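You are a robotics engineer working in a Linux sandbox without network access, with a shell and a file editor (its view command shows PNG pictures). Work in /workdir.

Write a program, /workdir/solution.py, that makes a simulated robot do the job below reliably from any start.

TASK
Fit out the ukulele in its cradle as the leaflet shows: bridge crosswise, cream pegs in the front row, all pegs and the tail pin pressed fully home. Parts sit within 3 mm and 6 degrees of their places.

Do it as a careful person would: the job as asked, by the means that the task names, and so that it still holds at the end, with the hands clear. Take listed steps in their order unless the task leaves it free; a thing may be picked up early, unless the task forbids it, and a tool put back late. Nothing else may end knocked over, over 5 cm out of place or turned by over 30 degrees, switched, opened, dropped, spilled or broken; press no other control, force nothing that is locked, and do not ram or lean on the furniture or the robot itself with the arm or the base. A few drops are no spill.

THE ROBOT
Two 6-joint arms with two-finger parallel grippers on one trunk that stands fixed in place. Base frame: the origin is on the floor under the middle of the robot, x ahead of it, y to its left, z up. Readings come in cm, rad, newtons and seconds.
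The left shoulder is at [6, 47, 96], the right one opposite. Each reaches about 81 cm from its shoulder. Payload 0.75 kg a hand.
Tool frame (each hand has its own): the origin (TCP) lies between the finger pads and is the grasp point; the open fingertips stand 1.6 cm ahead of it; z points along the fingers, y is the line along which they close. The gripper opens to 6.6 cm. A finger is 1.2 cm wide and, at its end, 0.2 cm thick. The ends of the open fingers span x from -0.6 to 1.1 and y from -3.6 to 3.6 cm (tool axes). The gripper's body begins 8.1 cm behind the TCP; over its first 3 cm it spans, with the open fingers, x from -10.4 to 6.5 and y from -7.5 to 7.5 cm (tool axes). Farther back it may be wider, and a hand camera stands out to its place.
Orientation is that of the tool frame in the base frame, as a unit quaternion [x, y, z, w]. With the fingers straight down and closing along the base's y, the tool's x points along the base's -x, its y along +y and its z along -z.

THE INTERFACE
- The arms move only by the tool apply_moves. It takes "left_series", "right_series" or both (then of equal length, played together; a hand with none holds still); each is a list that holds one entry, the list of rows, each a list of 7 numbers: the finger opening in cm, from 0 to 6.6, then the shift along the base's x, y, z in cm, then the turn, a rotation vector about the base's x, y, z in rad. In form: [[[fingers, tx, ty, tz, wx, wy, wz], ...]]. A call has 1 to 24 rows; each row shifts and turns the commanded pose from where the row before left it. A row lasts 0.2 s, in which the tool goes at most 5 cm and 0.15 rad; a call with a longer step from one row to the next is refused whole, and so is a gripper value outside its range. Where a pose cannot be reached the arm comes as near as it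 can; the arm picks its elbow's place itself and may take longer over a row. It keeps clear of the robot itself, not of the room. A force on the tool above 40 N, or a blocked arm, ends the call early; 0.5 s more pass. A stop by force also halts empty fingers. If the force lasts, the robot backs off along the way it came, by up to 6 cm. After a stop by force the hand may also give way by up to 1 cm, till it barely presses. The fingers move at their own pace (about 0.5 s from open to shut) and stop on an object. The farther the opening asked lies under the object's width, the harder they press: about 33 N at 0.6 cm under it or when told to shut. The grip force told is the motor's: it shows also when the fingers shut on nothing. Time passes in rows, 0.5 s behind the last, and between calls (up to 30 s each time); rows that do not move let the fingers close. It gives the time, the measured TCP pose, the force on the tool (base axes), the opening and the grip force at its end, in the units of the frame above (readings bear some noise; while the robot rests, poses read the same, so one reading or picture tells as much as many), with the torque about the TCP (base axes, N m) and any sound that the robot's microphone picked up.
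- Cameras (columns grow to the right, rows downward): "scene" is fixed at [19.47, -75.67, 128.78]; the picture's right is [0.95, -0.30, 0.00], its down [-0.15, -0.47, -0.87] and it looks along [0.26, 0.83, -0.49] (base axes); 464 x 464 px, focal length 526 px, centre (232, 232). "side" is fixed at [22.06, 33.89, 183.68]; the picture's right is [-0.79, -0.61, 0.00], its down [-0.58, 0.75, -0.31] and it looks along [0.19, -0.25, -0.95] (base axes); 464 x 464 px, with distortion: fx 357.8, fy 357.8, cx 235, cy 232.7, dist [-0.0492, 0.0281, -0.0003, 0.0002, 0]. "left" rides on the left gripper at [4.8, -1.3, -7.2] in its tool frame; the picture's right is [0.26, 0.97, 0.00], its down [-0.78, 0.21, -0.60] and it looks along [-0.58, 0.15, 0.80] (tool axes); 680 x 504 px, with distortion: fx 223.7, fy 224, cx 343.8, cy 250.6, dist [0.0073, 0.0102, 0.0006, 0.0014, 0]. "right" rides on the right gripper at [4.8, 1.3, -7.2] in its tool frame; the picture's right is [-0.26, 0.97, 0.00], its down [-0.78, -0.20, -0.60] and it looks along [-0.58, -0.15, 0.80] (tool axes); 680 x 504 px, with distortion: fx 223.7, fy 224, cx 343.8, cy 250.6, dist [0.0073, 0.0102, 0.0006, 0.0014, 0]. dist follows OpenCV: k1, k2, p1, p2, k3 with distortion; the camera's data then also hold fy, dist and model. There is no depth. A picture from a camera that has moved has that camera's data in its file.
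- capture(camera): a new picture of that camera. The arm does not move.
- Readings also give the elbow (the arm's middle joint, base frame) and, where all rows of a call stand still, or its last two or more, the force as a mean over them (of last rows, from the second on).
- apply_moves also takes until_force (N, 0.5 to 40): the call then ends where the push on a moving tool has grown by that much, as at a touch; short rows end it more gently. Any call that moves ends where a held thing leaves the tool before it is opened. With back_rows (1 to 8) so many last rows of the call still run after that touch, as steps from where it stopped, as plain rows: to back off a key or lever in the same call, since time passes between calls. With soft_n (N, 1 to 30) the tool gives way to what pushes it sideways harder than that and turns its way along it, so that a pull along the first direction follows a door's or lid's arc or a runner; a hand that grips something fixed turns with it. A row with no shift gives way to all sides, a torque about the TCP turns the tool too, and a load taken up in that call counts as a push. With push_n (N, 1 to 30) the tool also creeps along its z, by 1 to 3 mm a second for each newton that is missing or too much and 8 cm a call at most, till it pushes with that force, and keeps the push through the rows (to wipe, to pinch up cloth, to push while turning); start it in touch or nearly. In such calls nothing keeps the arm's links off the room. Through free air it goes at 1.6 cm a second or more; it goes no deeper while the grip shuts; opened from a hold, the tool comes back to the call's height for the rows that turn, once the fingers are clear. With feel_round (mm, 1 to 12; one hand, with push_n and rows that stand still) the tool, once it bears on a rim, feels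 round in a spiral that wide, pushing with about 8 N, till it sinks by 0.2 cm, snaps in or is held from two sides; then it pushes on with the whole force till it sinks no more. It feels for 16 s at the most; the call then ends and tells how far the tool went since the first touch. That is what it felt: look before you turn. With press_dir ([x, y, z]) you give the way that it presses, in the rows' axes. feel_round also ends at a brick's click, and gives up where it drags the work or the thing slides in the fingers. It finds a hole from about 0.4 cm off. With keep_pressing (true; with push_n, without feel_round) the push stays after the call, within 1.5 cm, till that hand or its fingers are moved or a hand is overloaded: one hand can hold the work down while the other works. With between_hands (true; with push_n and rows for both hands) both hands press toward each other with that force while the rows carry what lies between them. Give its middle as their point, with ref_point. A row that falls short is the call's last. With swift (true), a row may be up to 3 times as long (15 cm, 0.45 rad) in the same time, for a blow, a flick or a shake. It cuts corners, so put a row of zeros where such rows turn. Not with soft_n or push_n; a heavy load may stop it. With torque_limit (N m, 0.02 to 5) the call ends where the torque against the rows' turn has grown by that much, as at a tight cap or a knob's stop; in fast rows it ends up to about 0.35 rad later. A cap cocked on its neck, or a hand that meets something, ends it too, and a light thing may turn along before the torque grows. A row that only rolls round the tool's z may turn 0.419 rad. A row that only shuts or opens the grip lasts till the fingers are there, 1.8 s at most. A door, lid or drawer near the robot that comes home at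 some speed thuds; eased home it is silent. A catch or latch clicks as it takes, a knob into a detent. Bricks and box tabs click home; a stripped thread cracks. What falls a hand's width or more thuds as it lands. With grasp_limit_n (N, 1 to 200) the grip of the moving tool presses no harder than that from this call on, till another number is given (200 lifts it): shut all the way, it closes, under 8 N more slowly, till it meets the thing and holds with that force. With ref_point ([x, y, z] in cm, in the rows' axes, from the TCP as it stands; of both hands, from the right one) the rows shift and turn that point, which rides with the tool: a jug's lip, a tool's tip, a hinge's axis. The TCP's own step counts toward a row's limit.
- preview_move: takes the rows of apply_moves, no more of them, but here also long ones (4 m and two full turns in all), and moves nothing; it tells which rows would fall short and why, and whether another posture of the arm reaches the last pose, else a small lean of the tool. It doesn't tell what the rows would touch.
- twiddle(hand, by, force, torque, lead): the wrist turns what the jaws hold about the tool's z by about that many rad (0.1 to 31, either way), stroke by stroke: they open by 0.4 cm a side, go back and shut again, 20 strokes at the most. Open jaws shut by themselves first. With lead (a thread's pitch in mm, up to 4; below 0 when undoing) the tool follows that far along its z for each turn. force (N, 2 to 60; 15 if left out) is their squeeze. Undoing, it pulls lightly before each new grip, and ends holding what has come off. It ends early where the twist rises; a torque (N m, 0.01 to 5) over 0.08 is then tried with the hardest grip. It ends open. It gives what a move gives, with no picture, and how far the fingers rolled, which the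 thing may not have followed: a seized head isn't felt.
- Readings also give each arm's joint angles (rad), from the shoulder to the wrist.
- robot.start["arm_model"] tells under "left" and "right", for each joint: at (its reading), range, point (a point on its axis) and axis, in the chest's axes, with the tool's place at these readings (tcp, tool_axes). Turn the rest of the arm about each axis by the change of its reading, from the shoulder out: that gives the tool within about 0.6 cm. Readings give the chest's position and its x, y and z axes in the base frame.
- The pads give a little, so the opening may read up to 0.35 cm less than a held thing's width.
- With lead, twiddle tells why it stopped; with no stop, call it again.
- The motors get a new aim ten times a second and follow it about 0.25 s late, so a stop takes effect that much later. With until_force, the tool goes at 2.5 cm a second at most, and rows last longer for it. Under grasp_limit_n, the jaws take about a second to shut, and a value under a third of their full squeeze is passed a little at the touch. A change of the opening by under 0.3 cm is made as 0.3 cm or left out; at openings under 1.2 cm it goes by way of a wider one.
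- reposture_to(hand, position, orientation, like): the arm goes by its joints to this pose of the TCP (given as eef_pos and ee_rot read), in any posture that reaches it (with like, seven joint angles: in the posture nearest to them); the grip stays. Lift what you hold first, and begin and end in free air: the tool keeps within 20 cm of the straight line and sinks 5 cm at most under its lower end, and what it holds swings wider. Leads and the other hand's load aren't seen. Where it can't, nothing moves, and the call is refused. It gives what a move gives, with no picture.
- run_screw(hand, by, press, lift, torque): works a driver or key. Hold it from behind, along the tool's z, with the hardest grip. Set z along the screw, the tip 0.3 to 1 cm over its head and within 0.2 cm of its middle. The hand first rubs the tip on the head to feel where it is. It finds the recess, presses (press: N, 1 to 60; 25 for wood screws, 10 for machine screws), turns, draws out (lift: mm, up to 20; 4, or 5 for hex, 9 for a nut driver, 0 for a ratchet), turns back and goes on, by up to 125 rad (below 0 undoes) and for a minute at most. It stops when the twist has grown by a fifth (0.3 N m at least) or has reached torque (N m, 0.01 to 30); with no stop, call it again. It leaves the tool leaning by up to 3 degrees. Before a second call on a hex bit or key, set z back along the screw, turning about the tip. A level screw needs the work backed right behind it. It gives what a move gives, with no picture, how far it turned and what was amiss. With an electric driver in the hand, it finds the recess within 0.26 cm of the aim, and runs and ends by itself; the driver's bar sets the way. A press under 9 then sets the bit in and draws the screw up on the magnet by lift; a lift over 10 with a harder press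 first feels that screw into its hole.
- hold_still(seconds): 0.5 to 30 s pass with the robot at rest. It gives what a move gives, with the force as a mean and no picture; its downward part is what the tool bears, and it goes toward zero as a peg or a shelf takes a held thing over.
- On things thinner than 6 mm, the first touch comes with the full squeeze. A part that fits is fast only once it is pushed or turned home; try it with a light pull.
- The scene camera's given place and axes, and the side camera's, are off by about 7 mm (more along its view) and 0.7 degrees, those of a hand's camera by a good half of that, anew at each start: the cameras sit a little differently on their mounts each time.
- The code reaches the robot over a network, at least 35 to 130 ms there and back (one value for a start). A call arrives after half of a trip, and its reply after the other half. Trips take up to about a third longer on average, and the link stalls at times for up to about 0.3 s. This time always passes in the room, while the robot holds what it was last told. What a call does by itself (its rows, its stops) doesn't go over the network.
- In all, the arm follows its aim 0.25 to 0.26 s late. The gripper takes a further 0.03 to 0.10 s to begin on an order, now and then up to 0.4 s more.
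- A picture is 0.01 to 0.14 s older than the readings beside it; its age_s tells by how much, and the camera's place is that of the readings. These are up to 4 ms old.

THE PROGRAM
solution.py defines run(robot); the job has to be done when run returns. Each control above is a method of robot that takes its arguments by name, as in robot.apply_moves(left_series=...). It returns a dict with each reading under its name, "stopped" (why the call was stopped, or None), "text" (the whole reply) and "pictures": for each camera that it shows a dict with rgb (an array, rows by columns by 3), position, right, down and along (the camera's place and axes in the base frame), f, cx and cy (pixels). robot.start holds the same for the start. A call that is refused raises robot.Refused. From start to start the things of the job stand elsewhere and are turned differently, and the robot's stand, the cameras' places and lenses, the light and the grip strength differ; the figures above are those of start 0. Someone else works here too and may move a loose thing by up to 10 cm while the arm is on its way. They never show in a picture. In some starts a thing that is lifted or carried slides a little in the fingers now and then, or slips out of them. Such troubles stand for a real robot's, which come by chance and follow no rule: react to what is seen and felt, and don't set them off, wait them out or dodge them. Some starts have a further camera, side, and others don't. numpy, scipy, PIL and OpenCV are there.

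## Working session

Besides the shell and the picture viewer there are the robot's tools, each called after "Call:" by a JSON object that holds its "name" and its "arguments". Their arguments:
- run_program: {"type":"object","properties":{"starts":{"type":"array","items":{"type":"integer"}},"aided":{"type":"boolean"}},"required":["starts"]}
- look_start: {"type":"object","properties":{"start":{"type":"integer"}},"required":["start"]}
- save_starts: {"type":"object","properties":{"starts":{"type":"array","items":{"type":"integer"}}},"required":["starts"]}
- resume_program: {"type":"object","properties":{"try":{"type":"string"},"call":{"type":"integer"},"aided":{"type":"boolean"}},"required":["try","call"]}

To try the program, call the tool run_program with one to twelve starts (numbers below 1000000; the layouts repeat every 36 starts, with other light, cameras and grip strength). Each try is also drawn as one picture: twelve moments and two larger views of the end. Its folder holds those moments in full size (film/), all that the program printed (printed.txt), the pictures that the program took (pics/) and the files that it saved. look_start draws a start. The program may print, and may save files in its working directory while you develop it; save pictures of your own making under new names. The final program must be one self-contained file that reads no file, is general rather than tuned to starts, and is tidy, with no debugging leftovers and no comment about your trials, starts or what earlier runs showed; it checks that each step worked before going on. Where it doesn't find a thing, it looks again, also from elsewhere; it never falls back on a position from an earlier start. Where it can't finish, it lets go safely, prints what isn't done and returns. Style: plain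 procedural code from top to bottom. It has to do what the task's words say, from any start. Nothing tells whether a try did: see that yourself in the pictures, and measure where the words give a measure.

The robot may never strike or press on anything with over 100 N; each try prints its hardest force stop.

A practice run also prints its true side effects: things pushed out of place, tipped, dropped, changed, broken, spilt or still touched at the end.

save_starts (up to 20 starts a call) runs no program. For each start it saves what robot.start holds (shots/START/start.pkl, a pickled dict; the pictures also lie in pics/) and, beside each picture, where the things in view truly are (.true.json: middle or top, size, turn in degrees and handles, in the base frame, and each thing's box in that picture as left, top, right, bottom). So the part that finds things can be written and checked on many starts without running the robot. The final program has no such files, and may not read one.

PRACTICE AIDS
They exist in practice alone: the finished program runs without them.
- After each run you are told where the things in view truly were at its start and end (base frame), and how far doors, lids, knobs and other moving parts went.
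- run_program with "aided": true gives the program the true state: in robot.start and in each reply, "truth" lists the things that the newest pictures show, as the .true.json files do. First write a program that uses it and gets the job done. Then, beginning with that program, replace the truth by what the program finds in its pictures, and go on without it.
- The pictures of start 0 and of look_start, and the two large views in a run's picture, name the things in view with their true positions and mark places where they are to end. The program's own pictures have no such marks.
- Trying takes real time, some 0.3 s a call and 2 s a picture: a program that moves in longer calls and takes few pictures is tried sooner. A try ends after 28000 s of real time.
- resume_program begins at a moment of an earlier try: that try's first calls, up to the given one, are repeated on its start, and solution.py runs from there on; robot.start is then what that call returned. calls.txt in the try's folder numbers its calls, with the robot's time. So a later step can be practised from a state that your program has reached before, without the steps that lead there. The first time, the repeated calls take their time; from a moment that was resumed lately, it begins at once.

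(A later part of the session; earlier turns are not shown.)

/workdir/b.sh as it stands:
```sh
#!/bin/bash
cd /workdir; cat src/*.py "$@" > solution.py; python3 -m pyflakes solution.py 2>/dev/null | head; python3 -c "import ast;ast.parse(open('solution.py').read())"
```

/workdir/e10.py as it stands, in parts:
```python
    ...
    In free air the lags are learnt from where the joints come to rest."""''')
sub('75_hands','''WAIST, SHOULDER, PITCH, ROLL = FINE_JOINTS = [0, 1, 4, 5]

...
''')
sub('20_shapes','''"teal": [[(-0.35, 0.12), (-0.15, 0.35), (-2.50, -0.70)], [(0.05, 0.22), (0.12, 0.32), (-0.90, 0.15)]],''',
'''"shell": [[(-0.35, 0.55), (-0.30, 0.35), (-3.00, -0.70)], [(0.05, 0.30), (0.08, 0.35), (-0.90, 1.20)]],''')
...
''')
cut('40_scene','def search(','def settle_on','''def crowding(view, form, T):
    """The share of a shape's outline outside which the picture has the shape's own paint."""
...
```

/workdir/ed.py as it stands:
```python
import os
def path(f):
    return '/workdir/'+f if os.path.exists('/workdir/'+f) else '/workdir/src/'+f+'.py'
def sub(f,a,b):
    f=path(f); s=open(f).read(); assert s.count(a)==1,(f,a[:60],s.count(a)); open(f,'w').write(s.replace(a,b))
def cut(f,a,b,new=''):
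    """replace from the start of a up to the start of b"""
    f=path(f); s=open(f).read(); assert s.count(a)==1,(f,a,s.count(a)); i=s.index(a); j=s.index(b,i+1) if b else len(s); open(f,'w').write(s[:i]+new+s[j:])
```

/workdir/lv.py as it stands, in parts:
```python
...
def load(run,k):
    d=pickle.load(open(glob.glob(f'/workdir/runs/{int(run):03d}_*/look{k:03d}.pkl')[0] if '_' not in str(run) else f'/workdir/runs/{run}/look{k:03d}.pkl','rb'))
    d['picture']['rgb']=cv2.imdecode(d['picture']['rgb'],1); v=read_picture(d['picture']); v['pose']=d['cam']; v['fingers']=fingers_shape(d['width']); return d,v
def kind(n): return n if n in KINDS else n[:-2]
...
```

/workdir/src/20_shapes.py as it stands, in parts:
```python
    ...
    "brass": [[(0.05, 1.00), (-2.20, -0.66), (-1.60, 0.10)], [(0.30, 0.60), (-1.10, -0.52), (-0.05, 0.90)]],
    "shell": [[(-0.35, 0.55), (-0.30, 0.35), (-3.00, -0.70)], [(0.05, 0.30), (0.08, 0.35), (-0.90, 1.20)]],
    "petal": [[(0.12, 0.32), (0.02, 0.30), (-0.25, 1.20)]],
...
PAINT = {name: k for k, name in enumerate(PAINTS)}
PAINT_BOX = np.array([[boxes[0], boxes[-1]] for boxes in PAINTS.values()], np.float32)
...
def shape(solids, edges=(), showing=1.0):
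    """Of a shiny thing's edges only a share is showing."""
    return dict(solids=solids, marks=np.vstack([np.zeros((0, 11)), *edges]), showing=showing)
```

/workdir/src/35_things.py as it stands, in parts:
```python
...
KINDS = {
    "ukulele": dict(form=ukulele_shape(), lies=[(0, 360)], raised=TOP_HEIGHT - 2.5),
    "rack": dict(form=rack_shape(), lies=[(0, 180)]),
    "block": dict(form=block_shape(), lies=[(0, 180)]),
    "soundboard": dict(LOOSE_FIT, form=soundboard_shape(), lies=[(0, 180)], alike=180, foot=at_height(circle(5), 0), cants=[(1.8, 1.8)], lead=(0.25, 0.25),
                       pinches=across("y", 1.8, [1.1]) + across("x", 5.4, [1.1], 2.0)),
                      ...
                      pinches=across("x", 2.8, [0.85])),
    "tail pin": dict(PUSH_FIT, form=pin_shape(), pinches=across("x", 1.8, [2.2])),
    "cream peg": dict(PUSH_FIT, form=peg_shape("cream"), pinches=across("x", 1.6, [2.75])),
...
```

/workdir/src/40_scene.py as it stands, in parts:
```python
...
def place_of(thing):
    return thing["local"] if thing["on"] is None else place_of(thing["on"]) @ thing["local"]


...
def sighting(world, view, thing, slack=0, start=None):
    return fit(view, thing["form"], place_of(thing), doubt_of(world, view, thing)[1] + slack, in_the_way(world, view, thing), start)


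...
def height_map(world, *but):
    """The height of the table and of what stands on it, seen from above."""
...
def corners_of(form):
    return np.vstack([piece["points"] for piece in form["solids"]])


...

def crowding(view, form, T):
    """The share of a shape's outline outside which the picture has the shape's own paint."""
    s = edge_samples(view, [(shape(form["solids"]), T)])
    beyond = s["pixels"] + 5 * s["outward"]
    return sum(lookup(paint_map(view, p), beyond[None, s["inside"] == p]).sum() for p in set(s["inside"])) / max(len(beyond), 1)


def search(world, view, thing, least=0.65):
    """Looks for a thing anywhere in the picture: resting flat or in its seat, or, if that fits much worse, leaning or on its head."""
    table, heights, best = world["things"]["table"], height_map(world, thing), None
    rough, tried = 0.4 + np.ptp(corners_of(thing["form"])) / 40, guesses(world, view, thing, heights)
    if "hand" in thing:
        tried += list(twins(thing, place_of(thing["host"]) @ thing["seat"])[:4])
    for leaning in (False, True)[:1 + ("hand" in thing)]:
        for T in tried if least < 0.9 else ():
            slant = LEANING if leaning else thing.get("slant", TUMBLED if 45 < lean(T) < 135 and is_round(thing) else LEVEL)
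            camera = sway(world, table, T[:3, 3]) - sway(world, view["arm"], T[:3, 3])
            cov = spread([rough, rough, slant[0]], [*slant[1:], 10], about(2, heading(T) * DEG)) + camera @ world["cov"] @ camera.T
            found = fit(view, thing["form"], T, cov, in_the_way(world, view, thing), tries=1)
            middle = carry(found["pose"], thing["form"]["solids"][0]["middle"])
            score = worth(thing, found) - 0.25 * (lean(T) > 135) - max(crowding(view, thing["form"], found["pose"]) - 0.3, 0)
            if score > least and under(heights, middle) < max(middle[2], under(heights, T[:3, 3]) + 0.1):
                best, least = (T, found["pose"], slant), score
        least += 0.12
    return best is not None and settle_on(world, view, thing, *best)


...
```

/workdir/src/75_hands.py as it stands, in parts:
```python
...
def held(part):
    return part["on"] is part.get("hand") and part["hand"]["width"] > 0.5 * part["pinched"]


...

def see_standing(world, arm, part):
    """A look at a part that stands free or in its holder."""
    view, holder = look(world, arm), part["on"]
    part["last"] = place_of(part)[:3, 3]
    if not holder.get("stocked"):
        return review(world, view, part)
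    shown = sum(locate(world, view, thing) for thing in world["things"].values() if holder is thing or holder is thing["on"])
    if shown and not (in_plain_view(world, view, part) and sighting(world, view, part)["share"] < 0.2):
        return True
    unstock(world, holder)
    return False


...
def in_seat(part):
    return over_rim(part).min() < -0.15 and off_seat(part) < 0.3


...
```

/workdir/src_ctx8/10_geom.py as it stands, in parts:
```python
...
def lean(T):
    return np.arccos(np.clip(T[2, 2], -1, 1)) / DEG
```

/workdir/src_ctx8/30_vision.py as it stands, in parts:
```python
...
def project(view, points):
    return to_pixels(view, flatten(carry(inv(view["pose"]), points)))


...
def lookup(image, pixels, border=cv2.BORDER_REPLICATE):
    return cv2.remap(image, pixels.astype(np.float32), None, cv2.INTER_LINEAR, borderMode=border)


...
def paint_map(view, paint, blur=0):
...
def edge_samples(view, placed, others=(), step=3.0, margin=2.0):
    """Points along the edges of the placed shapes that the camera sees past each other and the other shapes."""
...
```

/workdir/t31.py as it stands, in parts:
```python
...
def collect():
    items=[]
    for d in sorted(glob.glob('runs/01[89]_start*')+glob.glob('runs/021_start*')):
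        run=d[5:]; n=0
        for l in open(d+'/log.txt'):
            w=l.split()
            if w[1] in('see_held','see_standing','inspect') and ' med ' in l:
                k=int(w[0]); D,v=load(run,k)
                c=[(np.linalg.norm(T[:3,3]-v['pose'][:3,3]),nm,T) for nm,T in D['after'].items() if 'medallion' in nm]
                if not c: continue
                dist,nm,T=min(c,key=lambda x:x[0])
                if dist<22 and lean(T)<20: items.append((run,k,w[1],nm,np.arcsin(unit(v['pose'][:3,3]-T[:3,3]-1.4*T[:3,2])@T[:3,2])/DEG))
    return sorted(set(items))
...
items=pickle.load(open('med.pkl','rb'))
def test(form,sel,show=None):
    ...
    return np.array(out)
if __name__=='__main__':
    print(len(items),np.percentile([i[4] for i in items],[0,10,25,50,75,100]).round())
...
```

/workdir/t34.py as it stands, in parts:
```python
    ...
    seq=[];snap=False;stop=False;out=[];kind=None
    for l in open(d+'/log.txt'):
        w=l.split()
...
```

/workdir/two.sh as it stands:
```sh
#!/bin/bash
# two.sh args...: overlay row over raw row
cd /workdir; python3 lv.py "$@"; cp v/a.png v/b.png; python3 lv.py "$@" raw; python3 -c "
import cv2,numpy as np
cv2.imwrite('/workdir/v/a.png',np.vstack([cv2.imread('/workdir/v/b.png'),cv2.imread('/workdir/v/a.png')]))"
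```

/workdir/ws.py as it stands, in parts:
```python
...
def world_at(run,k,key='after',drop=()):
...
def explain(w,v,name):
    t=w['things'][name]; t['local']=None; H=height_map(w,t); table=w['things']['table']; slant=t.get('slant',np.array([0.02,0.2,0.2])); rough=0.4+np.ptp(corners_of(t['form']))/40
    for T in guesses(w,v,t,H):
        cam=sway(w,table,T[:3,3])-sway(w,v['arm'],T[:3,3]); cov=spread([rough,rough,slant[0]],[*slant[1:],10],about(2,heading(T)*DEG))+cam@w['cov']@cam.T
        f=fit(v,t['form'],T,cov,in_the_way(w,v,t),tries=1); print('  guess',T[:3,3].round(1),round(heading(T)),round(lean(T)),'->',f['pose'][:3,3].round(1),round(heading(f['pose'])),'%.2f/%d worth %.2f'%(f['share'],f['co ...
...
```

```bash
cd /workdir && python3 - <<'EOF'
from ed import *
sub('75_hands','return part["on"] is part.get("hand") and','return "hand" in part and part["on"] is part["hand"] and')
EOF
./b.sh dev/hooks.py; cat > t35.py <<'EOF'
from ws import *
if sys.argv[1]=='ghost':
    for run,name,ks in (('021_start19','nut',(48,52,54,55,70,73,80,82,83)),('021_start14','medallion 1',(75,76,79,82)),('021_start19','medallion 1',(128,129,130,131,132))):
        for k in ks:
            w,v,D=world_at(run,k,drop=(name,)); w['begun']=True; t=w['things'][name]; t['hand']=v['arm']
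            r=search(w,v,t); print(run,k,r,*((place_of(t)[:3,3].round(2),round(lean(place_of(t))),in_seat(t),'%.2f'%sighting(w,v,t)['share']) if r else ()))
else:
    for run in sys.argv[2:]:
        for k in range(8):
            D,_=load(run,k); new=[n for n in D['after'] if n not in D['before'] and kind(n) in('soundboard','fretboard','nut','medallion','rack','block')]
            out=''
            for n in new:
                drop=[n]+[m for m in D['after'] if (n=='rack' and ('peg' in m or 'pin' in m)) or (n=='block' and m=='saddle') or (n=='medallion 1' and m=='medallion 2' and m in new)]
                w,v,D=world_at(run,k,drop=drop); t=w['things'][n]; cr=crowding(v,t['form'],D['after'][n]); r=search(w,v,t)
                out+=' %s %s c%.2f'%(n[:3],'%.1f'%np.linalg.norm(place_of(t)[:3,3]-D['after'][n][:3,3]) if r else 'MISS',cr)
            if out: print(run[4:],k,out)
EOF
(python3 t35.py ghost > /tmp/g.txt &  python3 t35.py reg 021_start{13,14,16,17,18,19,23,27} > /tmp/r.txt; wait); cat /tmp/g.txt; cat /tmp/r.txt
```

```text
021_start19 48 True [ 55.81 -24.58  77.27] 0 True 0.93
021_start19 52 True [ 57.25 -13.17  79.23] 90 False 0.67
021_start19 54 True [ 55.76 -24.58  77.28] 0 True 0.85
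021_start19 55 False
021_start19 70 True [ 55.54 -24.49  77.78] 0 False 0.79
021_start19 73 True [ 55.76 -24.58  77.26] 1 True 0.96
021_start19 80 True [ 57.2  -14.12  79.23] 90 False 0.78
021_start19 82 True [ 55.73 -24.59  77.27] 0 True 0.86
021_start19 83 False
021_start14 75 True [59.03 -1.29 77.14] 0 True 0.95
021_start14 76 True [59.06 -1.32 77.14] 0 True 0.88
021_start14 79 True [58.89 -1.4  77.17] 0 True 0.97
021_start14 82 True [58.98 -1.31 77.22] 0 True 0.96
021_start19 128 False
021_start19 129 False
021_start19 130 False
021_start19 131 False
021_start19 132 False
start13 0  rac 0.0 c0.00 sou 0.1 c0.00 fre 0.1 c0.01
start13 1  med MISS c0.59
start13 2  blo 0.0 c0.00 nut 0.0 c0.02 med 0.0 c0.34
start14 1  blo 0.0 c0.00 fre 0.1 c0.06 nut 0.0 c0.05
start14 2  sou 0.0 c0.02
start14 4  med MISS c0.62
start14 5  rac 0.0 c0.00
start16 0  rac 0.0 c0.00 sou 0.1 c0.07 med MISS c0.61
start16 1  fre 0.1 c0.01 nut 0.1 c0.12 med 0.1 c0.43
start16 2  blo 0.0 c0.00
start17 0  sou 0.1 c0.00 med 0.1 c0.42
start17 1  blo 0.1 c0.00 fre 0.0 c0.01 nut 0.0 c0.02
start17 2  med 0.0 c0.37
start17 5  rac 0.1 c0.00
start18 0  sou 0.0 c0.00 nut 0.0 c0.11
start18 1  blo 0.1 c0.00 fre 0.1 c0.03 med MISS c0.54
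start18 2  med MISS c0.58
start18 5  rac 0.1 c0.00
start19 0  sou 0.5 c0.01 fre MISS c0.46 nut 0.0 c0.03
start19 1  blo 0.1 c0.00 med MISS c0.50 med MISS c0.54
start19 5  rac 0.0 c0.00
start23 0  sou 0.0 c0.00 fre 0.0 c0.03 med 0.1 c0.33
start23 1  med 0.1 c0.29
start23 4  rac 0.0 c0.00
start27 0  sou 0.1 c0.00 fre 0.1 c0.10 med MISS c0.57
start27 1  blo 0.8 c0.00 nut 0.0 c0.02
start27 2  med 0.0 c0.30
start27 4  rac 0.1 c0.00
```

```bash
cd /workdir && ./two.sh 021_start19 52 80 r=50 c=nut n=2 s=260; cp v/a.png v/c.png;  ./two.sh 021_start19 0 r=90 c=fretboard n=1 s=260; cp v/a.png v/d.png; ./two.sh 021_start19 128 129 131 r=80 c=medallion_1 n=3 s=260; python3 -c "
import cv2,numpy as np
cv2.imwrite('/workdir/v/a.png',np.hstack([cv2.imread('/workdir/v/%s.png'%k) for k in 'cda']))"
```

```text
(no output)
```

View /workdir/v/a.png

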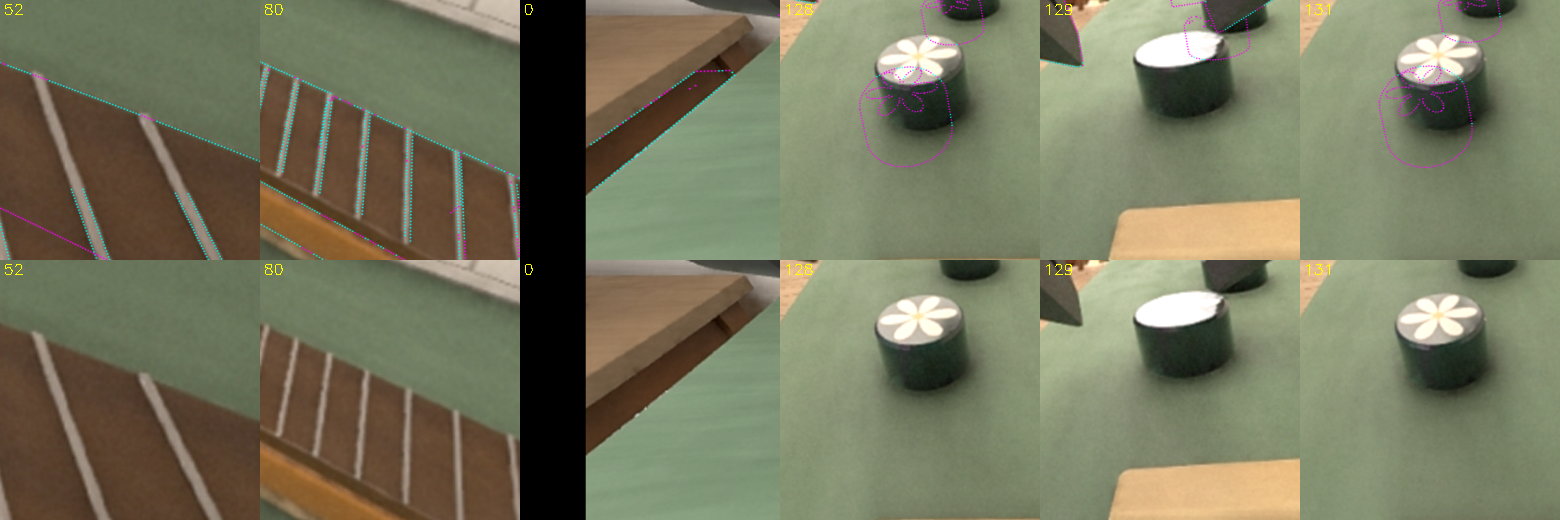

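```bash
cd /workdir && python3 - <<'EOF'
from ed import *
sub('20_shapes','[(0.05, 0.30), (0.08, 0.35), (-0.90, 1.20)]','[(0.11, 0.30), (0.14, 0.38), (-0.90, 1.20)]')
sub('20_shapes','[(-0.35, 0.55), (-0.30, 0.35), (-3.00, -0.70)]','[(-0.35, 0.55), (-0.30, 0.35), (-3.00, -0.75)]')
cut('40_scene','def crowding','def search','''def standing_out(view, form, T):
    """By how much more the picture has a shape's paints just inside its outline than outside it."""
    s = edge_samples(view, [(shape(form["solids"]), T)])
    sides = np.array([s["pixels"] + gap * s["outward"] for gap in (-2, 5)])
    inside, outside = sum((lookup(paint_map(view, p), sides[:, s["inside"] == p]).sum(1) for p in set(s["inside"])), np.zeros(2))
    return (inside - outside) / max(len(s["pixels"]), 1)


''')
sub('40_scene','max(crowding(view, thing["form"], found["pose"]) - 0.3, 0)','max(0.5 - standing_out(view, thing["form"], found["pose"]), 0)')
EOF
cat > t36.py <<'EOF'
from lv import *
import collections
R=collections.defaultdict(list)
for d in sorted(glob.glob('runs/02[01]_start*')):
    run=d[5:]
    for l in open(d+'/log.txt'):
        w=l.split()
        if w[1]=='see_standing' and w[2]=='True' or int(w[0]) in range(8) and w[1]=='survey':
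          for k in (range(8) if w[1]=='survey' else [int(w[0])]):
            D,v=load(run,k)
            for kd,T,cov,f in D['fits'][-1:] if w[1]!='survey' else [(kind(n),0,0,dict(share=1,count=99,pose=T)) for n,T in D['after'].items() if n not in D['before'] and kind(n) in KINDS and 'peg' not in n and n not in('saddle','tail pin')]:
                if kd in KINDS and f['share']>0.65 and f['count']>25: R[kd].append((round(standing_out(v,KINDS[kd]['form'],f['pose']),2),run[2:].replace('start',''),k))
for k,r in R.items(): r.sort(); print(k,len(r),np.percentile([x[0] for x in r],[5,10,25,50]).round(2),[(float(a),b,c) for a,b,c in r[:4]])
for k in (48,52,73,80): D,v=load('021_start19',k); print(k,standing_out(v,KINDS['nut']['form'],D['after']['nut']))
EOF
python3 t36.py
```

```text
ukulele 12 [0.45 0.46 0.52 0.96] [(0.44, '1_23', 0), (0.45, '0_0', 0), (0.5, '1_13', 0), (0.53, '1_27', 0)]
fretboard 32 [0.45 0.48 0.6  0.81] [(0.34, '1_16', 14), (0.45, '1_13', 94), (0.45, '1_27', 14), (0.48, '1_13', 66)]
rack 12 [0.75 0.96 0.99 0.99] [(0.5, '0_0', 1), (0.96, '0_15', 5), (0.98, '1_17', 5), (0.99, '0_3', 5)]
block 11 [0.64 0.71 0.82 0.95] [(0.58, '1_27', 1), (0.71, '0_15', 4), (0.82, '1_13', 2), (0.83, '0_0', 1)]
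nut 87 [0.12 0.38 0.58 0.77] [(-0.07, '0_5', 19), (-0.03, '1_13', 107), (-0.03, '1_14', 30), (0.01, '1_23', 38)]
medallion 75 [0.07 0.15 0.39 0.59] [(-0.18, '0_15', 66), (-0.08, '1_14', 68), (0.02, '0_5', 71), (0.06, '1_18', 78)]
soundboard 30 [0.15 0.17 0.5  0.7 ] [(0.02, '1_16', 6), (0.15, '1_13', 6), (0.16, '1_23', 11), (0.17, '1_17', 6)]
tail pin 60 [0.16 0.33 0.48 0.63] [(-0.07, '0_15', 43), (0.04, '0_15', 48), (0.06, '1_16', 93), (0.17, '0_0', 72)]
black peg 111 [0.42 0.45 0.53 0.59] [(-0.03, '0_3', 121), (0.34, '0_5', 123), (0.4, '1_16', 157), (0.41, '0_3', 195)]
cream peg 58 [0.37 0.42 0.5  0.57] [(0.16, '0_15', 244), (0.19, '0_5', 190), (0.24, '1_23', 182), (0.39, '1_23', 195)]
saddle 13 [0.27 0.39 0.52 0.6 ] [(0.12, '1_23', 62), (0.37, '1_23', 63), (0.46, '1_27', 38), (0.52, '1_17', 42)]
48 0.3809238727276142
52 0.29575291923854663
73 0.3980228199678309
80 0.33657424266521746
```

```bash
cd /workdir && sed -i 's/crowding/standing_out/' t35.py && (python3 t35.py ghost > /tmp/g.txt &  python3 t35.py reg 021_start{13,14,16,17,18,19,23,27} > /tmp/r.txt; wait); cat /tmp/g.txt | cut -c10-; cat /tmp/r.txt | grep -E "med|MISS" | sed -E 's/ (rac|sou|blo|nut|fre) [0-9.]+ c[0-9.]+//g' | tr '\n' ';'
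```

```text
19 48 True [ 55.81 -24.58  77.27] 0 True 0.93
19 52 False
19 54 True [ 55.76 -24.58  77.28] 0 True 0.85
19 55 False
19 70 True [ 55.54 -24.49  77.78] 0 False 0.79
19 73 True [ 55.76 -24.58  77.26] 1 True 0.96
19 80 False
19 82 True [ 55.73 -24.59  77.27] 0 True 0.86
19 83 True [35.37 14.68 74.11] 0 False 0.70
14 75 True [59.03 -1.29 77.14] 0 True 0.95
14 76 True [59.06 -1.32 77.14] 0 True 0.88
14 79 True [58.89 -1.4  77.17] 0 True 0.96
14 82 True [58.99 -1.31 77.22] 0 True 0.95
19 128 True [39.14 11.47 75.4 ] 0 False 0.84
19 129 False
19 130 False
19 131 True [39.12 11.48 75.41] 0 False 0.87
19 132 False
start13 1  med 0.0 c0.77;start13 2  med 0.0 c0.84;start14 4  med MISS c0.76;start16 0  med 0.0 c0.50;start16 1  med 0.0 c0.72;start17 0  med 0.1 c0.76;start17 2  med 0.0 c0.66;start18 1  med 0.0 c0.58;start18 2  med MISS c0.87;start19 1  med 0.0 c0.87 med MISS c0.78;start23 0  med 0.1 c0.75;start23 1  med 0.1 c0.71;start27 0  med 0.1 c0.64;start27 2  med 0.0 c0.87;
```

```bash
cd /workdir && python3 - <<'EOF'
from ed import *
sub('40_scene','''    table, heights, best = world["things"]["table"], height_map(world, thing), None
''','''    table, best = world["things"]["table"], None
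    heights = height_map(world, thing, *(part for part in world["parts"] if np.ptp(corners_of(part["form"])) < 6))
''')
EOF
cat > t37.py <<'EOF'
from ws import *
for run,k,n in (('021_start14',4,0),('021_start18',2,0),('021_start19',1,'medallion 2'),('021_start19',128,'medallion 1'),('021_start19',129,'medallion 1')):
    D,_=load(run,k); n=n or [m for m in D['after'] if m not in D['before'] and 'med' in m][0]
    w,v,D=world_at(run,k,drop=[n]); P={**D['before'],**D['after']}[n]; print(run,k,n,P[:3,3].round(1),round(np.linalg.norm(P[:3,3]-v['pose'][:3,3])), project(v,P[:3,3]).round()); explain(w,v,n)
EOF
python3 t37.py
```

```text
021_start14 4 medallion 1 [33.5  7.8 74. ] 33 [490.  49.]
  guess [33.4  7.8 74. ] -10 0 -> [33.5  7.8 73.9] -9 0.41/53 worth 0.41
  guess [ 66.6 -32.6  75. ] 10 0 -> [ 65.9 -33.3  75. ] 10 0.09/3 worth 0.01
  guess [ 66.6 -31.4  75. ] -10 0 -> [ 66.6 -31.4  74.9] -10 0.13/2 worth 0.01
021_start18 2 medallion 2 [39.3 38.6 74. ] 31 [357.  89.]
  guess [39.4 38.6 74. ] 10 0 -> [39.4 38.8 74. ] 15 0.61/51 worth 0.61
  guess [37.4 29.8 75. ] 10 0 -> [37.9 29.2 75. ] 14 0.15/12 worth 0.06
  guess [38.6 29.8 75. ] 10 0 -> [38.1 29.4 75. ] -1 0.19/15 worth 0.09
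021_start19 1 medallion 2 [38.3 11.5 74.1] 31 [393.  88.]
  guess [38.2 11.4 74.1] -10 0 -> [38.4 11.7 74.1] -7 0.58/51 worth 0.58
  guess [38.6 27.8 75.1] -10 0 -> [38.5 27.7 75. ] -18 0.16/17 worth 0.09
  guess [37.  27.8 75.1] 10 0 -> [37.  28.  75.1] 13 0.22/24 worth 0.18
  guess [40.2 27.8 75.1] -10 0 -> [39.9 27.5 75. ] 0 0.22/21 worth 0.15
021_start19 128 medallion 1 [36.2  5.6 74.1] 14 [326. 117.]
  guess [39.4 14.6 74.1] -10 0 -> [39.5 14.2 73.9] -10 0.54/18 worth 0.33
  guess [36.6  7.4 74.1] -10 0 -> [36.7  6.9 74.5] -2 0.52/68 worth 0.52
021_start19 129 medallion 1 [36.2  5.6 74.1] 12 [329. 156.]
  guess [36.6  9.  74.1] 10 0 -> [37.   7.3 74.1] 1 0.28/27 worth 0.25
  guess [36.6  7.8 74.1] 10 0 -> [36.9  5.5 75.2] 18 0.37/51 worth 0.37
```

```bash
cd /workdir && cat > t38.py <<'EOF'
from t31 import *
import eng
def setpaint(boxes): eng.PAINT_BOX[PAINT['shell']]=np.array([boxes[0],boxes[-1]],np.float32)
rng=np.random.default_rng(0); good=[i for i in items if not (i[0]=='021_start19' and 127<i[1]<153) and not (i[0]=='021_start14' and 75<i[1]<122) and i[4]>5]
far=[]
for d in sorted(glob.glob('runs/01[89]_start*')+glob.glob('runs/021_start*')):
    for k in range(7):
        D,_=load(d[5:],k); far+=[(d[5:],k,'far',n,0) for n in D['after'] if 'medal' in n and n not in D['before']]
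sets=dict(far=far,stand=[i for i in good if i[2]=='see_standing' and i[4]<35][:60],held=[i for i in good if i[2]=='see_held' and i[4]<24][::2][:60],insp=[i for i in good if i[2]=='inspect'][:30])
def rep(tag,form=KINDS['medallion']['form']):
    print(tag.ljust(8),' '.join('%s %s'%(k,np.percentile(test(form,s)[:,0],[5,20,50]).round(2)) for k,s in sets.items()),flush=True)
if __name__=='__main__':
    V={'old':[[(-0.35, 0.12), (-0.15, 0.35), (-2.50, -0.70)], [(0.05, 0.22), (0.12, 0.32), (-0.90, 0.15)]],
    'now':[[(-0.35, 0.55), (-0.30, 0.35), (-3.00, -0.75)], [(0.11, 0.30), (0.14, 0.38), (-0.90, 1.20)]],
    'dark':[[(-0.35,0.55),(-0.3,0.35),(-3,-0.7)],[(0.05,0.22),(0.12,0.32),(-0.9,0.15)]],
    'both':[[(-0.35,0.55),(-0.3,0.35),(-3,-0.7)],[(0.05,0.3),(0.12,0.35),(-0.9,1.2)]],
    'both2':[[(-0.35,0.55),(-0.3,0.35),(-3,-0.6)],[(0.05,0.3),(0.12,0.35),(-0.9,1.2)]],
    'both3':[[(-0.35,0.55),(-0.3,0.35),(-3,-0.85)],[(0.05,0.3),(0.12,0.35),(-0.9,1.2)]]}
    for k in sys.argv[1:]: setpaint(V[k]); rep(k)
EOF
(python3 t38.py old now dark > /tmp/a & python3 t38.py both both2 both3 > /tmp/b; wait); cat /tmp/a /tmp/b
```

```text
old      far [0.81 0.84 0.88] stand [0.47 0.65 0.8 ] held [0.18 0.21 0.44] insp [0.88 0.9  0.93]
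now      far [0.77 0.82 0.87] stand [0.63 0.72 0.79] held [0.43 0.6  0.66] insp [0.9  0.92 0.95]
dark     far [0.81 0.84 0.88] stand [0.47 0.64 0.81] held [0.44 0.58 0.65] insp [0.89 0.92 0.95]
both     far [0.8  0.84 0.88] stand [0.6  0.73 0.8 ] held [0.39 0.6  0.69] insp [0.9  0.92 0.95]
both2    far [0.8  0.84 0.88] stand [0.61 0.72 0.82] held [0.42 0.58 0.71] insp [0.89 0.93 0.95]
both3    far [0.79 0.82 0.88] stand [0.55 0.72 0.8 ] held [0.39 0.6  0.68] insp [0.9  0.92 0.95]
```

```bash
cd /workdir && ls && wc src/* && cat b.sh && cat dev/hooks.py
```

```text
b.sh
crops.py
dev
dv.py
e1.py
e10.py
e2.py
e3.py
e4.py
e5.py
e6.py
e7.py
e8.py
e9.py
ed.py
eng.py
eng0.py
explib.py
hu.py
lg.sh
lv.py
m1.py
m10.py
m2.py
m3.py
m4.py
m5.py
m6.py
m7.py
m8.py
m9.py
med.pkl
mont.py
pics
pins.pkl
pk.py
plot.py
runs
shots
sm.py
solution.py
src
src_ctx5
src_ctx6
src_ctx7
src_ctx8
start0
t.py
t1.py
t10.py
t11.py
t12.py
t13.py
t14.py
t15.py
t16.py
t17.py
t18.py
t19.py
t2.py
t20.py
t21.py
t22.py
t23.py
t24.py
t25.py
t26.py
t27.py
t28.py
t29.py
t3.py
t30.py
t31.py
t32.py
t33.py
t34.py
t35.py
t36.py
t37.py
t38.py
t4.py
t5.py
t6.py
t6b.py
t7.py
t8.py
t9.py
two.sh
uk.pkl
v
ws.py
    6    28   193 src/00_head.py
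   74   258  1932 src/10_geom.py
   57   404  2894 src/15_kinematics.py
   66   385  3150 src/20_shapes.py
  263  1854 13840 src/30_vision.py
  126  1070  8277 src/35_things.py
  257  1665 13632 src/40_scene.py
  194  1118  9169 src/50_arm.py
  151  1135  8056 src/60_plan.py
   98   563  4692 src/70_survey.py
  368  2223 17484 src/75_hands.py
   82   379  3083 src/80_job.py
 1742 11082 86402 total
#!/bin/bash
cd /workdir; cat src/*.py "$@" > solution.py; python3 -m pyflakes solution.py 2>/dev/null | head; python3 -c "import ast;ast.parse(open('solution.py').read())"


import pickle, time, traceback
LOG, MOVES, CLOCK, BUDGET = [], [], [0.0], dict(looks=330, wall=2600)
_look, _fit, _run = look, fit, run
OUT = open("log.txt", "w")
def fmt(a):
    return " ".join(str(np.round(x, 2).tolist() if isinstance(x, np.ndarray) else round(float(x), 2) if isinstance(x, (float, np.floating)) else x) for x in a)
def say(*a):
    OUT.write("%d " % (len(LOG) - 1) + fmt(a) + "\n"); OUT.flush()
def snapshot(world):
    return {n: place_of(t) for n, t in world["things"].items() if known(t)}
def close_log(world):
    if LOG and "after" not in LOG[-1]:
        LOG[-1]["after"] = snapshot(world); LOG[-1]["cam"] = LOG[-1].pop("view")["pose"]
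        pickle.dump(LOG[-1], open("look%03d.pkl" % (len(LOG) - 1), "wb")); LOG[-1] = dict(after=0)
class Spy:
    def __init__(s, robot): s.robot, s.start, s.Refused, s.calls = robot, robot.start, robot.Refused, 0
    def __getattr__(s, name):
        def call(**k):
            r = getattr(s.robot, name)(**k); s.last = r; s.calls += 1; CLOCK[0] = r.get("time", CLOCK[0])
            extra = {k: v for k, v in r.items() if not k.startswith(("left_", "right_", "chest")) and k not in ("text", "pictures", "time", "truth", "taken", "stops so far") and "allow a turn" not in k and v is not None}
            if extra: say("call", s.calls, name, str(extra)[:300])
            return r
        return call
def look(world, arm):
    close_log(world)
    if len(LOG) > BUDGET["looks"] or time.time() - T0 > BUDGET["wall"]: raise RuntimeError("budget")
    LOG.append(dict(fits=[], hand=arm["name"], width=arm["width"], before=snapshot(world), call=world["robot"].calls))
    view = _look(world, arm); r = world["robot"].last
    pic = dict(r["pictures"][arm["name"]]); pic["rgb"] = cv2.imencode(".png", pic["rgb"])[1]
    LOG[-1].update(picture=pic, view=view, q=arm["q"], truth=r.get("truth"))
    return view
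def fit(view, form, T, cov, others=(), start=None, tries=3):
    f = _fit(view, form, T, cov, others, start, tries)
    if LOG and "fits" in LOG[-1]:
        kind = [k for k, v in KINDS.items() if v["form"] is form]
        LOG[-1]["fits"].append((kind[0] if kind else "fingers", T, cov, f))
    return f
_send, SENDS = send, []
def send(world, arm, aims, **o):
    close_log(world)
    r = _send(world, arm, aims, **o); SENDS.append((len(LOG), arm["name"], arm["aim"], arm["q"], len(aims))); arm["force"] = np.array(world["robot"].last[arm["name"] + "_contact_force"])
    return r
def shares():
    return " ".join("%s %.2f/%d" % (k[:3], f["share"], f["count"]) for k, _, _, f in LOG[-1].get("fits", [])[-3:])
_follow = follow
def follow(world, arm, path, free=True, newtons=0):
    rec = dict(hand=arm["name"], q0=arm["q"], aim0=arm["aim"], path=np.array(path), lags=arm["lags"].copy(), free=free, newtons=newtons, look=len(LOG), astray=arm["astray"])
    r = _follow(world, arm, path, free, newtons)
    MOVES.append(dict(rec, q=arm["q"], aim=arm["aim"], ran=r, force=arm["force"], links=arm["links"]))
    return r
def where(part):
    if not known(part) or not known(part["host"]): return ["?"]
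    S = seat_of(part, part["depth"]); d = twist_to(S, place_of(part)); o = outward(part["hand"], S); B = np.array([o, np.cross(UP, o), UP])
    if part["kind"] in ("nut", "saddle"): B = np.array([np.sign(S[0, 0]) * S[:3, 0], np.sign(S[1, 1]) * S[:3, 1], UP])
    return ["%+.2f %+.2f" % tuple((B @ d[:3])[:2]), "h %+.2f %+.2f" % (over_rim(part).min(), over_rim(part).max()), "r %+.1f %+.1f %+.1f" % tuple(B @ d[3:] / DEG)]
def traced(name, tell):
    inner = globals()[name]
    def outer(world, *a, **k):
        c = world["robot"].calls; r = inner(world, *a, **k); say(name, *tell(r, world["robot"].calls - c, *a)); return r
    globals()[name] = outer
traced("see_held", lambda r, n, p: [*where(p), "F", p["hand"]["force"].round(0).astype(int), "w", p["hand"]["width"], (inv(p["hand"]["local"]) @ place_of(p))[:3, 3], shares()])
traced("see_standing", lambda r, n, a, p: [r, place_of(p)[:3, 3] if known(p) else None, shares()])
traced("line_up", lambda r, n, p, *a: [n, *where(p)])
traced("sink", lambda r, n, p, by, *a: [by, *where(p), p["hand"]["force"].round(0).astype(int)])
traced("inspect", lambda r, n, v, p: [p["name"], r, "proud", proud(p), *where(p), shares()])
traced("enter", lambda r, n, p, c: ["-----", p["name"], r, n])
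traced("push_in", lambda r, n, p: [n, *where(p)])
traced("press", lambda r, n, p, f: [f])
traced("pick", lambda r, n, p, pl: [p["name"], r, pl["arm"]["name"], "cost", pl["cost"], "w", pl["width"], "tilt", np.arcsin(-(pl["goal"] @ pl["grip"])[2, 0]) / DEG, "relay" in pl])
traced("set_down", lambda r, n, p, g: [r, g[0]["pose"][:3, 3], place_of(p)[:3, 3] if known(p) else None, lean(place_of(p)) if known(p) else None, shares()])
traced("find", lambda r, n, p: [p["name"], r, *([place_of(p)[:3, 3], lean(place_of(p))] if r else [])])
traced("survey", lambda r, n, *a: [n])
traced("fit_part", lambda r, n, p: ["=====", p["name"], r, n, "calls; now", WORLD[0]["robot"].calls, "t", CLOCK[0], "cpu", time.process_time(), "wall", time.time() - T0])
WORLD, T0, _set_up = [], time.time(), set_up
def set_up(robot):
    WORLD.append(_set_up(Spy(robot))); return WORLD[0]
def run(robot):
    try: _run(robot)
    except Exception: print(traceback.format_exc()[-500:] if "budget" not in traceback.format_exc() else "budget")
    close_log(WORLD[0]); pickle.dump(MOVES, open("moves.pkl", "wb")); pickle.dump(SENDS, open("sends.pkl", "wb"))
    print(len(LOG), "looks", WORLD[0]["robot"].calls, "calls", round(CLOCK[0]), "s; wall", round(time.time() - T0))
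```

```bash
cd /workdir && cat src/00_head.py src/10_geom.py src/15_kinematics.py src/20_shapes.py
```

```text
"""Fits out the Tahitian ukulele in its cradle, in the order of the leaflet."""
import cv2
import numpy as np
from scipy.spatial import ConvexHull
from scipy.spatial.transform import Rotation

# ---------------------------------------------------------------- poses (4 x 4 matrices, cm)

UP = np.array([0.0, 0.0, 1.0])
DEG = np.pi / 180


def unit(v):
    v = np.asarray(v, float)
    return v / np.maximum(np.linalg.norm(v, axis=-1, keepdims=True), 1e-12)


def pose(place=(0, 0, 0), axes=np.eye(3)):
    T = np.eye(4)
    T[:3, :3], T[:3, 3] = axes, place
    return T


def turn(rotvec):
    return Rotation.from_rotvec(np.reshape(rotvec, (-1, 3))).as_matrix().reshape(np.shape(rotvec) + (3,))


def spin(axis, degrees):
    return pose(axes=turn(np.eye(3)["xyz".index(axis)] * degrees * DEG))


def inv(T):
    return pose(-T[:3, :3].T @ T[:3, 3], T[:3, :3].T)


def carry(T, points):
    return np.asarray(points, float) @ T[:3, :3].T + T[:3, 3]


def shifted(T, shift):
    return pose(T[:3, 3] + shift, T[:3, :3])


def twisted(T, twist):
    """T shifted by twist[:3] and turned by twist[3:] about its own origin, in the outer axes."""
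    return pose(T[:3, 3] + twist[:3], turn(twist[3:]) @ T[:3, :3])


def twist_to(A, B):
    return np.r_[B[:3, 3] - A[:3, 3], Rotation.from_matrix(B[:3, :3] @ A[:3, :3].T).as_rotvec()]


def skew(v):
    v = np.asarray(v, float)
    o = np.zeros(v.shape[:-1])
    rows = [[o, -v[..., 2], v[..., 1]], [v[..., 2], o, -v[..., 0]], [-v[..., 1], v[..., 0], o]]
    return np.stack([np.stack(r, -1) for r in rows], -2)


def spread(shift, degrees, axes=np.eye(3)):
    """Covariance of a twist from its deviations along and about the given axes."""
    A = np.kron(np.eye(2), axes)
    return A @ np.diag(np.r_[np.ones(3) * shift, np.ones(3) * degrees * DEG] ** 2) @ A.T


def lever(cov, arm):
    """The covariance of a twist, taken about a point that lies `arm` from its pivot."""
    A = np.eye(6)
    A[:3, 3:] = -skew(arm)
    return A @ cov @ A.T


def heading(T):
    return np.arctan2(T[1, 0], T[0, 0]) / DEG


def lean(T):
    return np.arccos(np.clip(T[2, 2], -1, 1)) / DEG


# ---------------------------------------------------------------- arm kinematics

TURNING = [0, 1, 3, 4, 5, 6]
WRIST_AXES = np.array([[0.0, 0.0, 1.0], [0.0, 1.0, 0.0], [-1.0, 0.0, 0.0]])


def about(axis, angles):
    return turn(np.multiply.outer(angles, np.eye(3)[axis]))


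def links_of(start, hand):
    """Lengths and joint limits of an arm, from the robot's own model."""
    model = start["arm_model"][hand]
    points, at = np.array(model["point"]), np.array(model["at"])
    upper, ahead = points[3] - points[1], np.cross(model["axis"][1], UP)
    return dict(shoulder=points[1] + start["chest position"], upper=np.linalg.norm(upper),
                rest=np.arctan2(upper[2], upper @ ahead) + at[1], fore=np.linalg.norm(points[5] - points[3]),
                hand=np.linalg.norm(model["tcp"] - points[5]), sense=model["axis"][0][2], limits=np.array(model["range"])[TURNING])


def skeleton(links, q):
    """The tool's pose, and a point and the direction of each joint's axis."""
    s = links["sense"]
    waist = about(2, s * q[0])
    fore = waist @ about(1, q[1] + q[2] - np.pi / 2) @ about(0, s * q[3])
    hand = fore @ about(1, q[4]) @ about(0, s * q[5])
    elbow = links["shoulder"] + links["upper"] * (waist @ about(1, q[1] - links["rest"]))[:, 0]
    wrist = elbow + links["fore"] * fore[:, 0]
    points = np.array([links["shoulder"], links["shoulder"], elbow, wrist, wrist, wrist])
    axes = np.array([s * UP, waist[:, 1], waist[:, 1], s * fore[:, 0], fore[:, 1], s * hand[:, 0]])
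    return pose(wrist + links["hand"] * hand[:, 0], hand @ WRIST_AXES), points, axes


def tool_at(links, q):
    return skeleton(links, q)[0]


def within_reach(links, q, bend):
    """The joints inside their limits, the hand drawn in till the elbow has that bend at least."""
    q = q + max(0, bend - q[2]) * np.array([0, -0.5, 1, 0, -0.5, 0])
    return np.clip(q, links["limits"][:, 0] + 0.04, links["limits"][:, 1] - 0.04)


def joints_for(links, T):
    """Joint angles, elbow up, for one tool pose or a stack of them. Out of reach the elbow comes out straight."""
    s, a, b = links["sense"], links["upper"], links["fore"]
    wrist = T[..., :3, 3] - links["hand"] * T[..., :3, 2] - links["shoulder"]
    far = np.linalg.norm(wrist, axis=-1)
    bearing, rise = np.arctan2(wrist[..., 1], wrist[..., 0]), np.arcsin(wrist[..., 2] / far)
    upper = rise + np.arccos(np.clip((a * a + far * far - b * b) / (2 * a * far), -1, 1))
    fore = rise - np.arccos(np.clip((b * b + far * far - a * a) / (2 * b * far), -1, 1))
    M = np.swapaxes(about(2, bearing) @ about(1, -fore), -1, -2) @ T[..., :3, :3] @ WRIST_AXES.T
    shoulder = links["rest"] - upper
    return np.stack([s * bearing, shoulder, np.pi / 2 - fore - shoulder, s * np.arctan2(M[..., 1, 0], -M[..., 2, 0]),
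                     np.arccos(np.clip(M[..., 0, 0], -1, 1)), s * np.arctan2(M[..., 0, 1], M[..., 0, 2])], -1)


# ---------------------------------------------------------------- shapes

# A paint is a box in (log red/green, log blue/green, log green), taken against the table's green. Glossy paints have a second box.
PAINTS = {
    "table": [[(-0.09, 0.09), (-0.12, 0.12), (-0.85, 0.45)]],
    "orange": [[(0.46, 0.72), (-0.75, -0.03), (-0.62, 0.35)], [(0.34, 0.50), (-0.03, 0.20), (-0.10, 0.70)]],
    "wood": [[(0.31, 0.44), (-0.32, -0.04), (-0.40, 0.55)]],
    "cream": [[(0.18, 0.33), (-0.02, 0.25), (-0.45, 0.90)]],
    "brown": [[(0.30, 0.62), (-0.35, 0.15), (-1.50, -0.35)], [(0.28, 0.45), (0.00, 0.25), (-0.80, -0.08)]],
    "black": [[(-0.15, 0.60), (-0.45, 0.45), (-4.00, -0.85)]],
    "ebony": [[(-0.15, 0.45), (-0.30, 0.50), (-4.00, -1.00)], [(0.13, 0.32), (0.08, 0.32), (-1.00, -0.25)]],
    "ink": [[(-0.10, 1.60), (-1.60, 0.45), (-4.00, -0.55)]],
    "brass": [[(0.05, 1.00), (-2.20, -0.66), (-1.60, 0.10)], [(0.30, 0.60), (-1.10, -0.52), (-0.05, 0.90)]],
    "shell": [[(-0.35, 0.55), (-0.30, 0.35), (-3.00, -0.75)], [(0.11, 0.30), (0.14, 0.38), (-0.90, 1.20)]],
    "petal": [[(0.12, 0.32), (0.02, 0.30), (-0.25, 1.20)]],
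    "any": [[(-9, 9), (-9, 9), (-9, 9)]],
}
PAINT = {name: k for k, name in enumerate(PAINTS)}
PAINT_BOX = np.array([[boxes[0], boxes[-1]] for boxes in PAINTS.values()], np.float32)
PAINT_SOFT = np.array([0.05, 0.08, 0.14], np.float32)


def circle(radius, x=0.0, y=0.0, n=24):
    a = np.arange(n) * 2 * np.pi / n
    return np.c_[x + radius * np.cos(a), y + radius * np.sin(a)]


def oblong(length, width, x=0.0, y=0.0):
    return np.array([[1, 1], [-1, 1], [-1, -1], [1, -1]]) * [length / 2, width / 2] + [x, y]


def at_height(outline, z):
    return np.c_[outline, np.full(len(outline), float(z))]


def solid(points, paint, weight=1.0):
    """A convex piece. Its outline in a picture is fitted with that weight."""
    points = np.asarray(points, float)
    planes = np.unique(np.round(ConvexHull(points).equations, 5), axis=0)
    middle = points.mean(0)
    return dict(points=points, planes=planes, paint=PAINT[paint], weight=weight, middle=middle,
                radius=np.linalg.norm(points - middle, axis=1).max())


def prism(outline, z0, z1, paint, weight=1.0):
    return solid(np.r_[at_height(outline, z0), at_height(outline, z1)], paint, weight)


def lathe(profile, paint, weight=1.0, x=0.0, y=0.0):
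    return solid(np.vstack([at_height(circle(r, x, y), z) for r, z in profile]), paint, weight)


def marks(outline, z, breadth, inside, outside="any", weight=1.0, wall=0, closed=True):
    """Edges that run anticlockwise round a patch of that breadth on a level face, as rows of
    start, end, inner paint, outer paint, weight, the wall below (+1: seen, -1: hidden, 0: either), and breadth."""
    a = at_height(outline, z)
    rest = np.tile([PAINT[inside], PAINT[outside], weight, wall, breadth], (len(a), 1))
    rows = np.c_[a, np.roll(a, -1, 0), rest]
    return rows if closed else rows[:-1]


def shape(solids, edges=(), showing=1.0):
    """Of a shiny thing's edges only a share is showing."""
    return dict(solids=solids, marks=np.vstack([np.zeros((0, 11)), *edges]), showing=showing)
```

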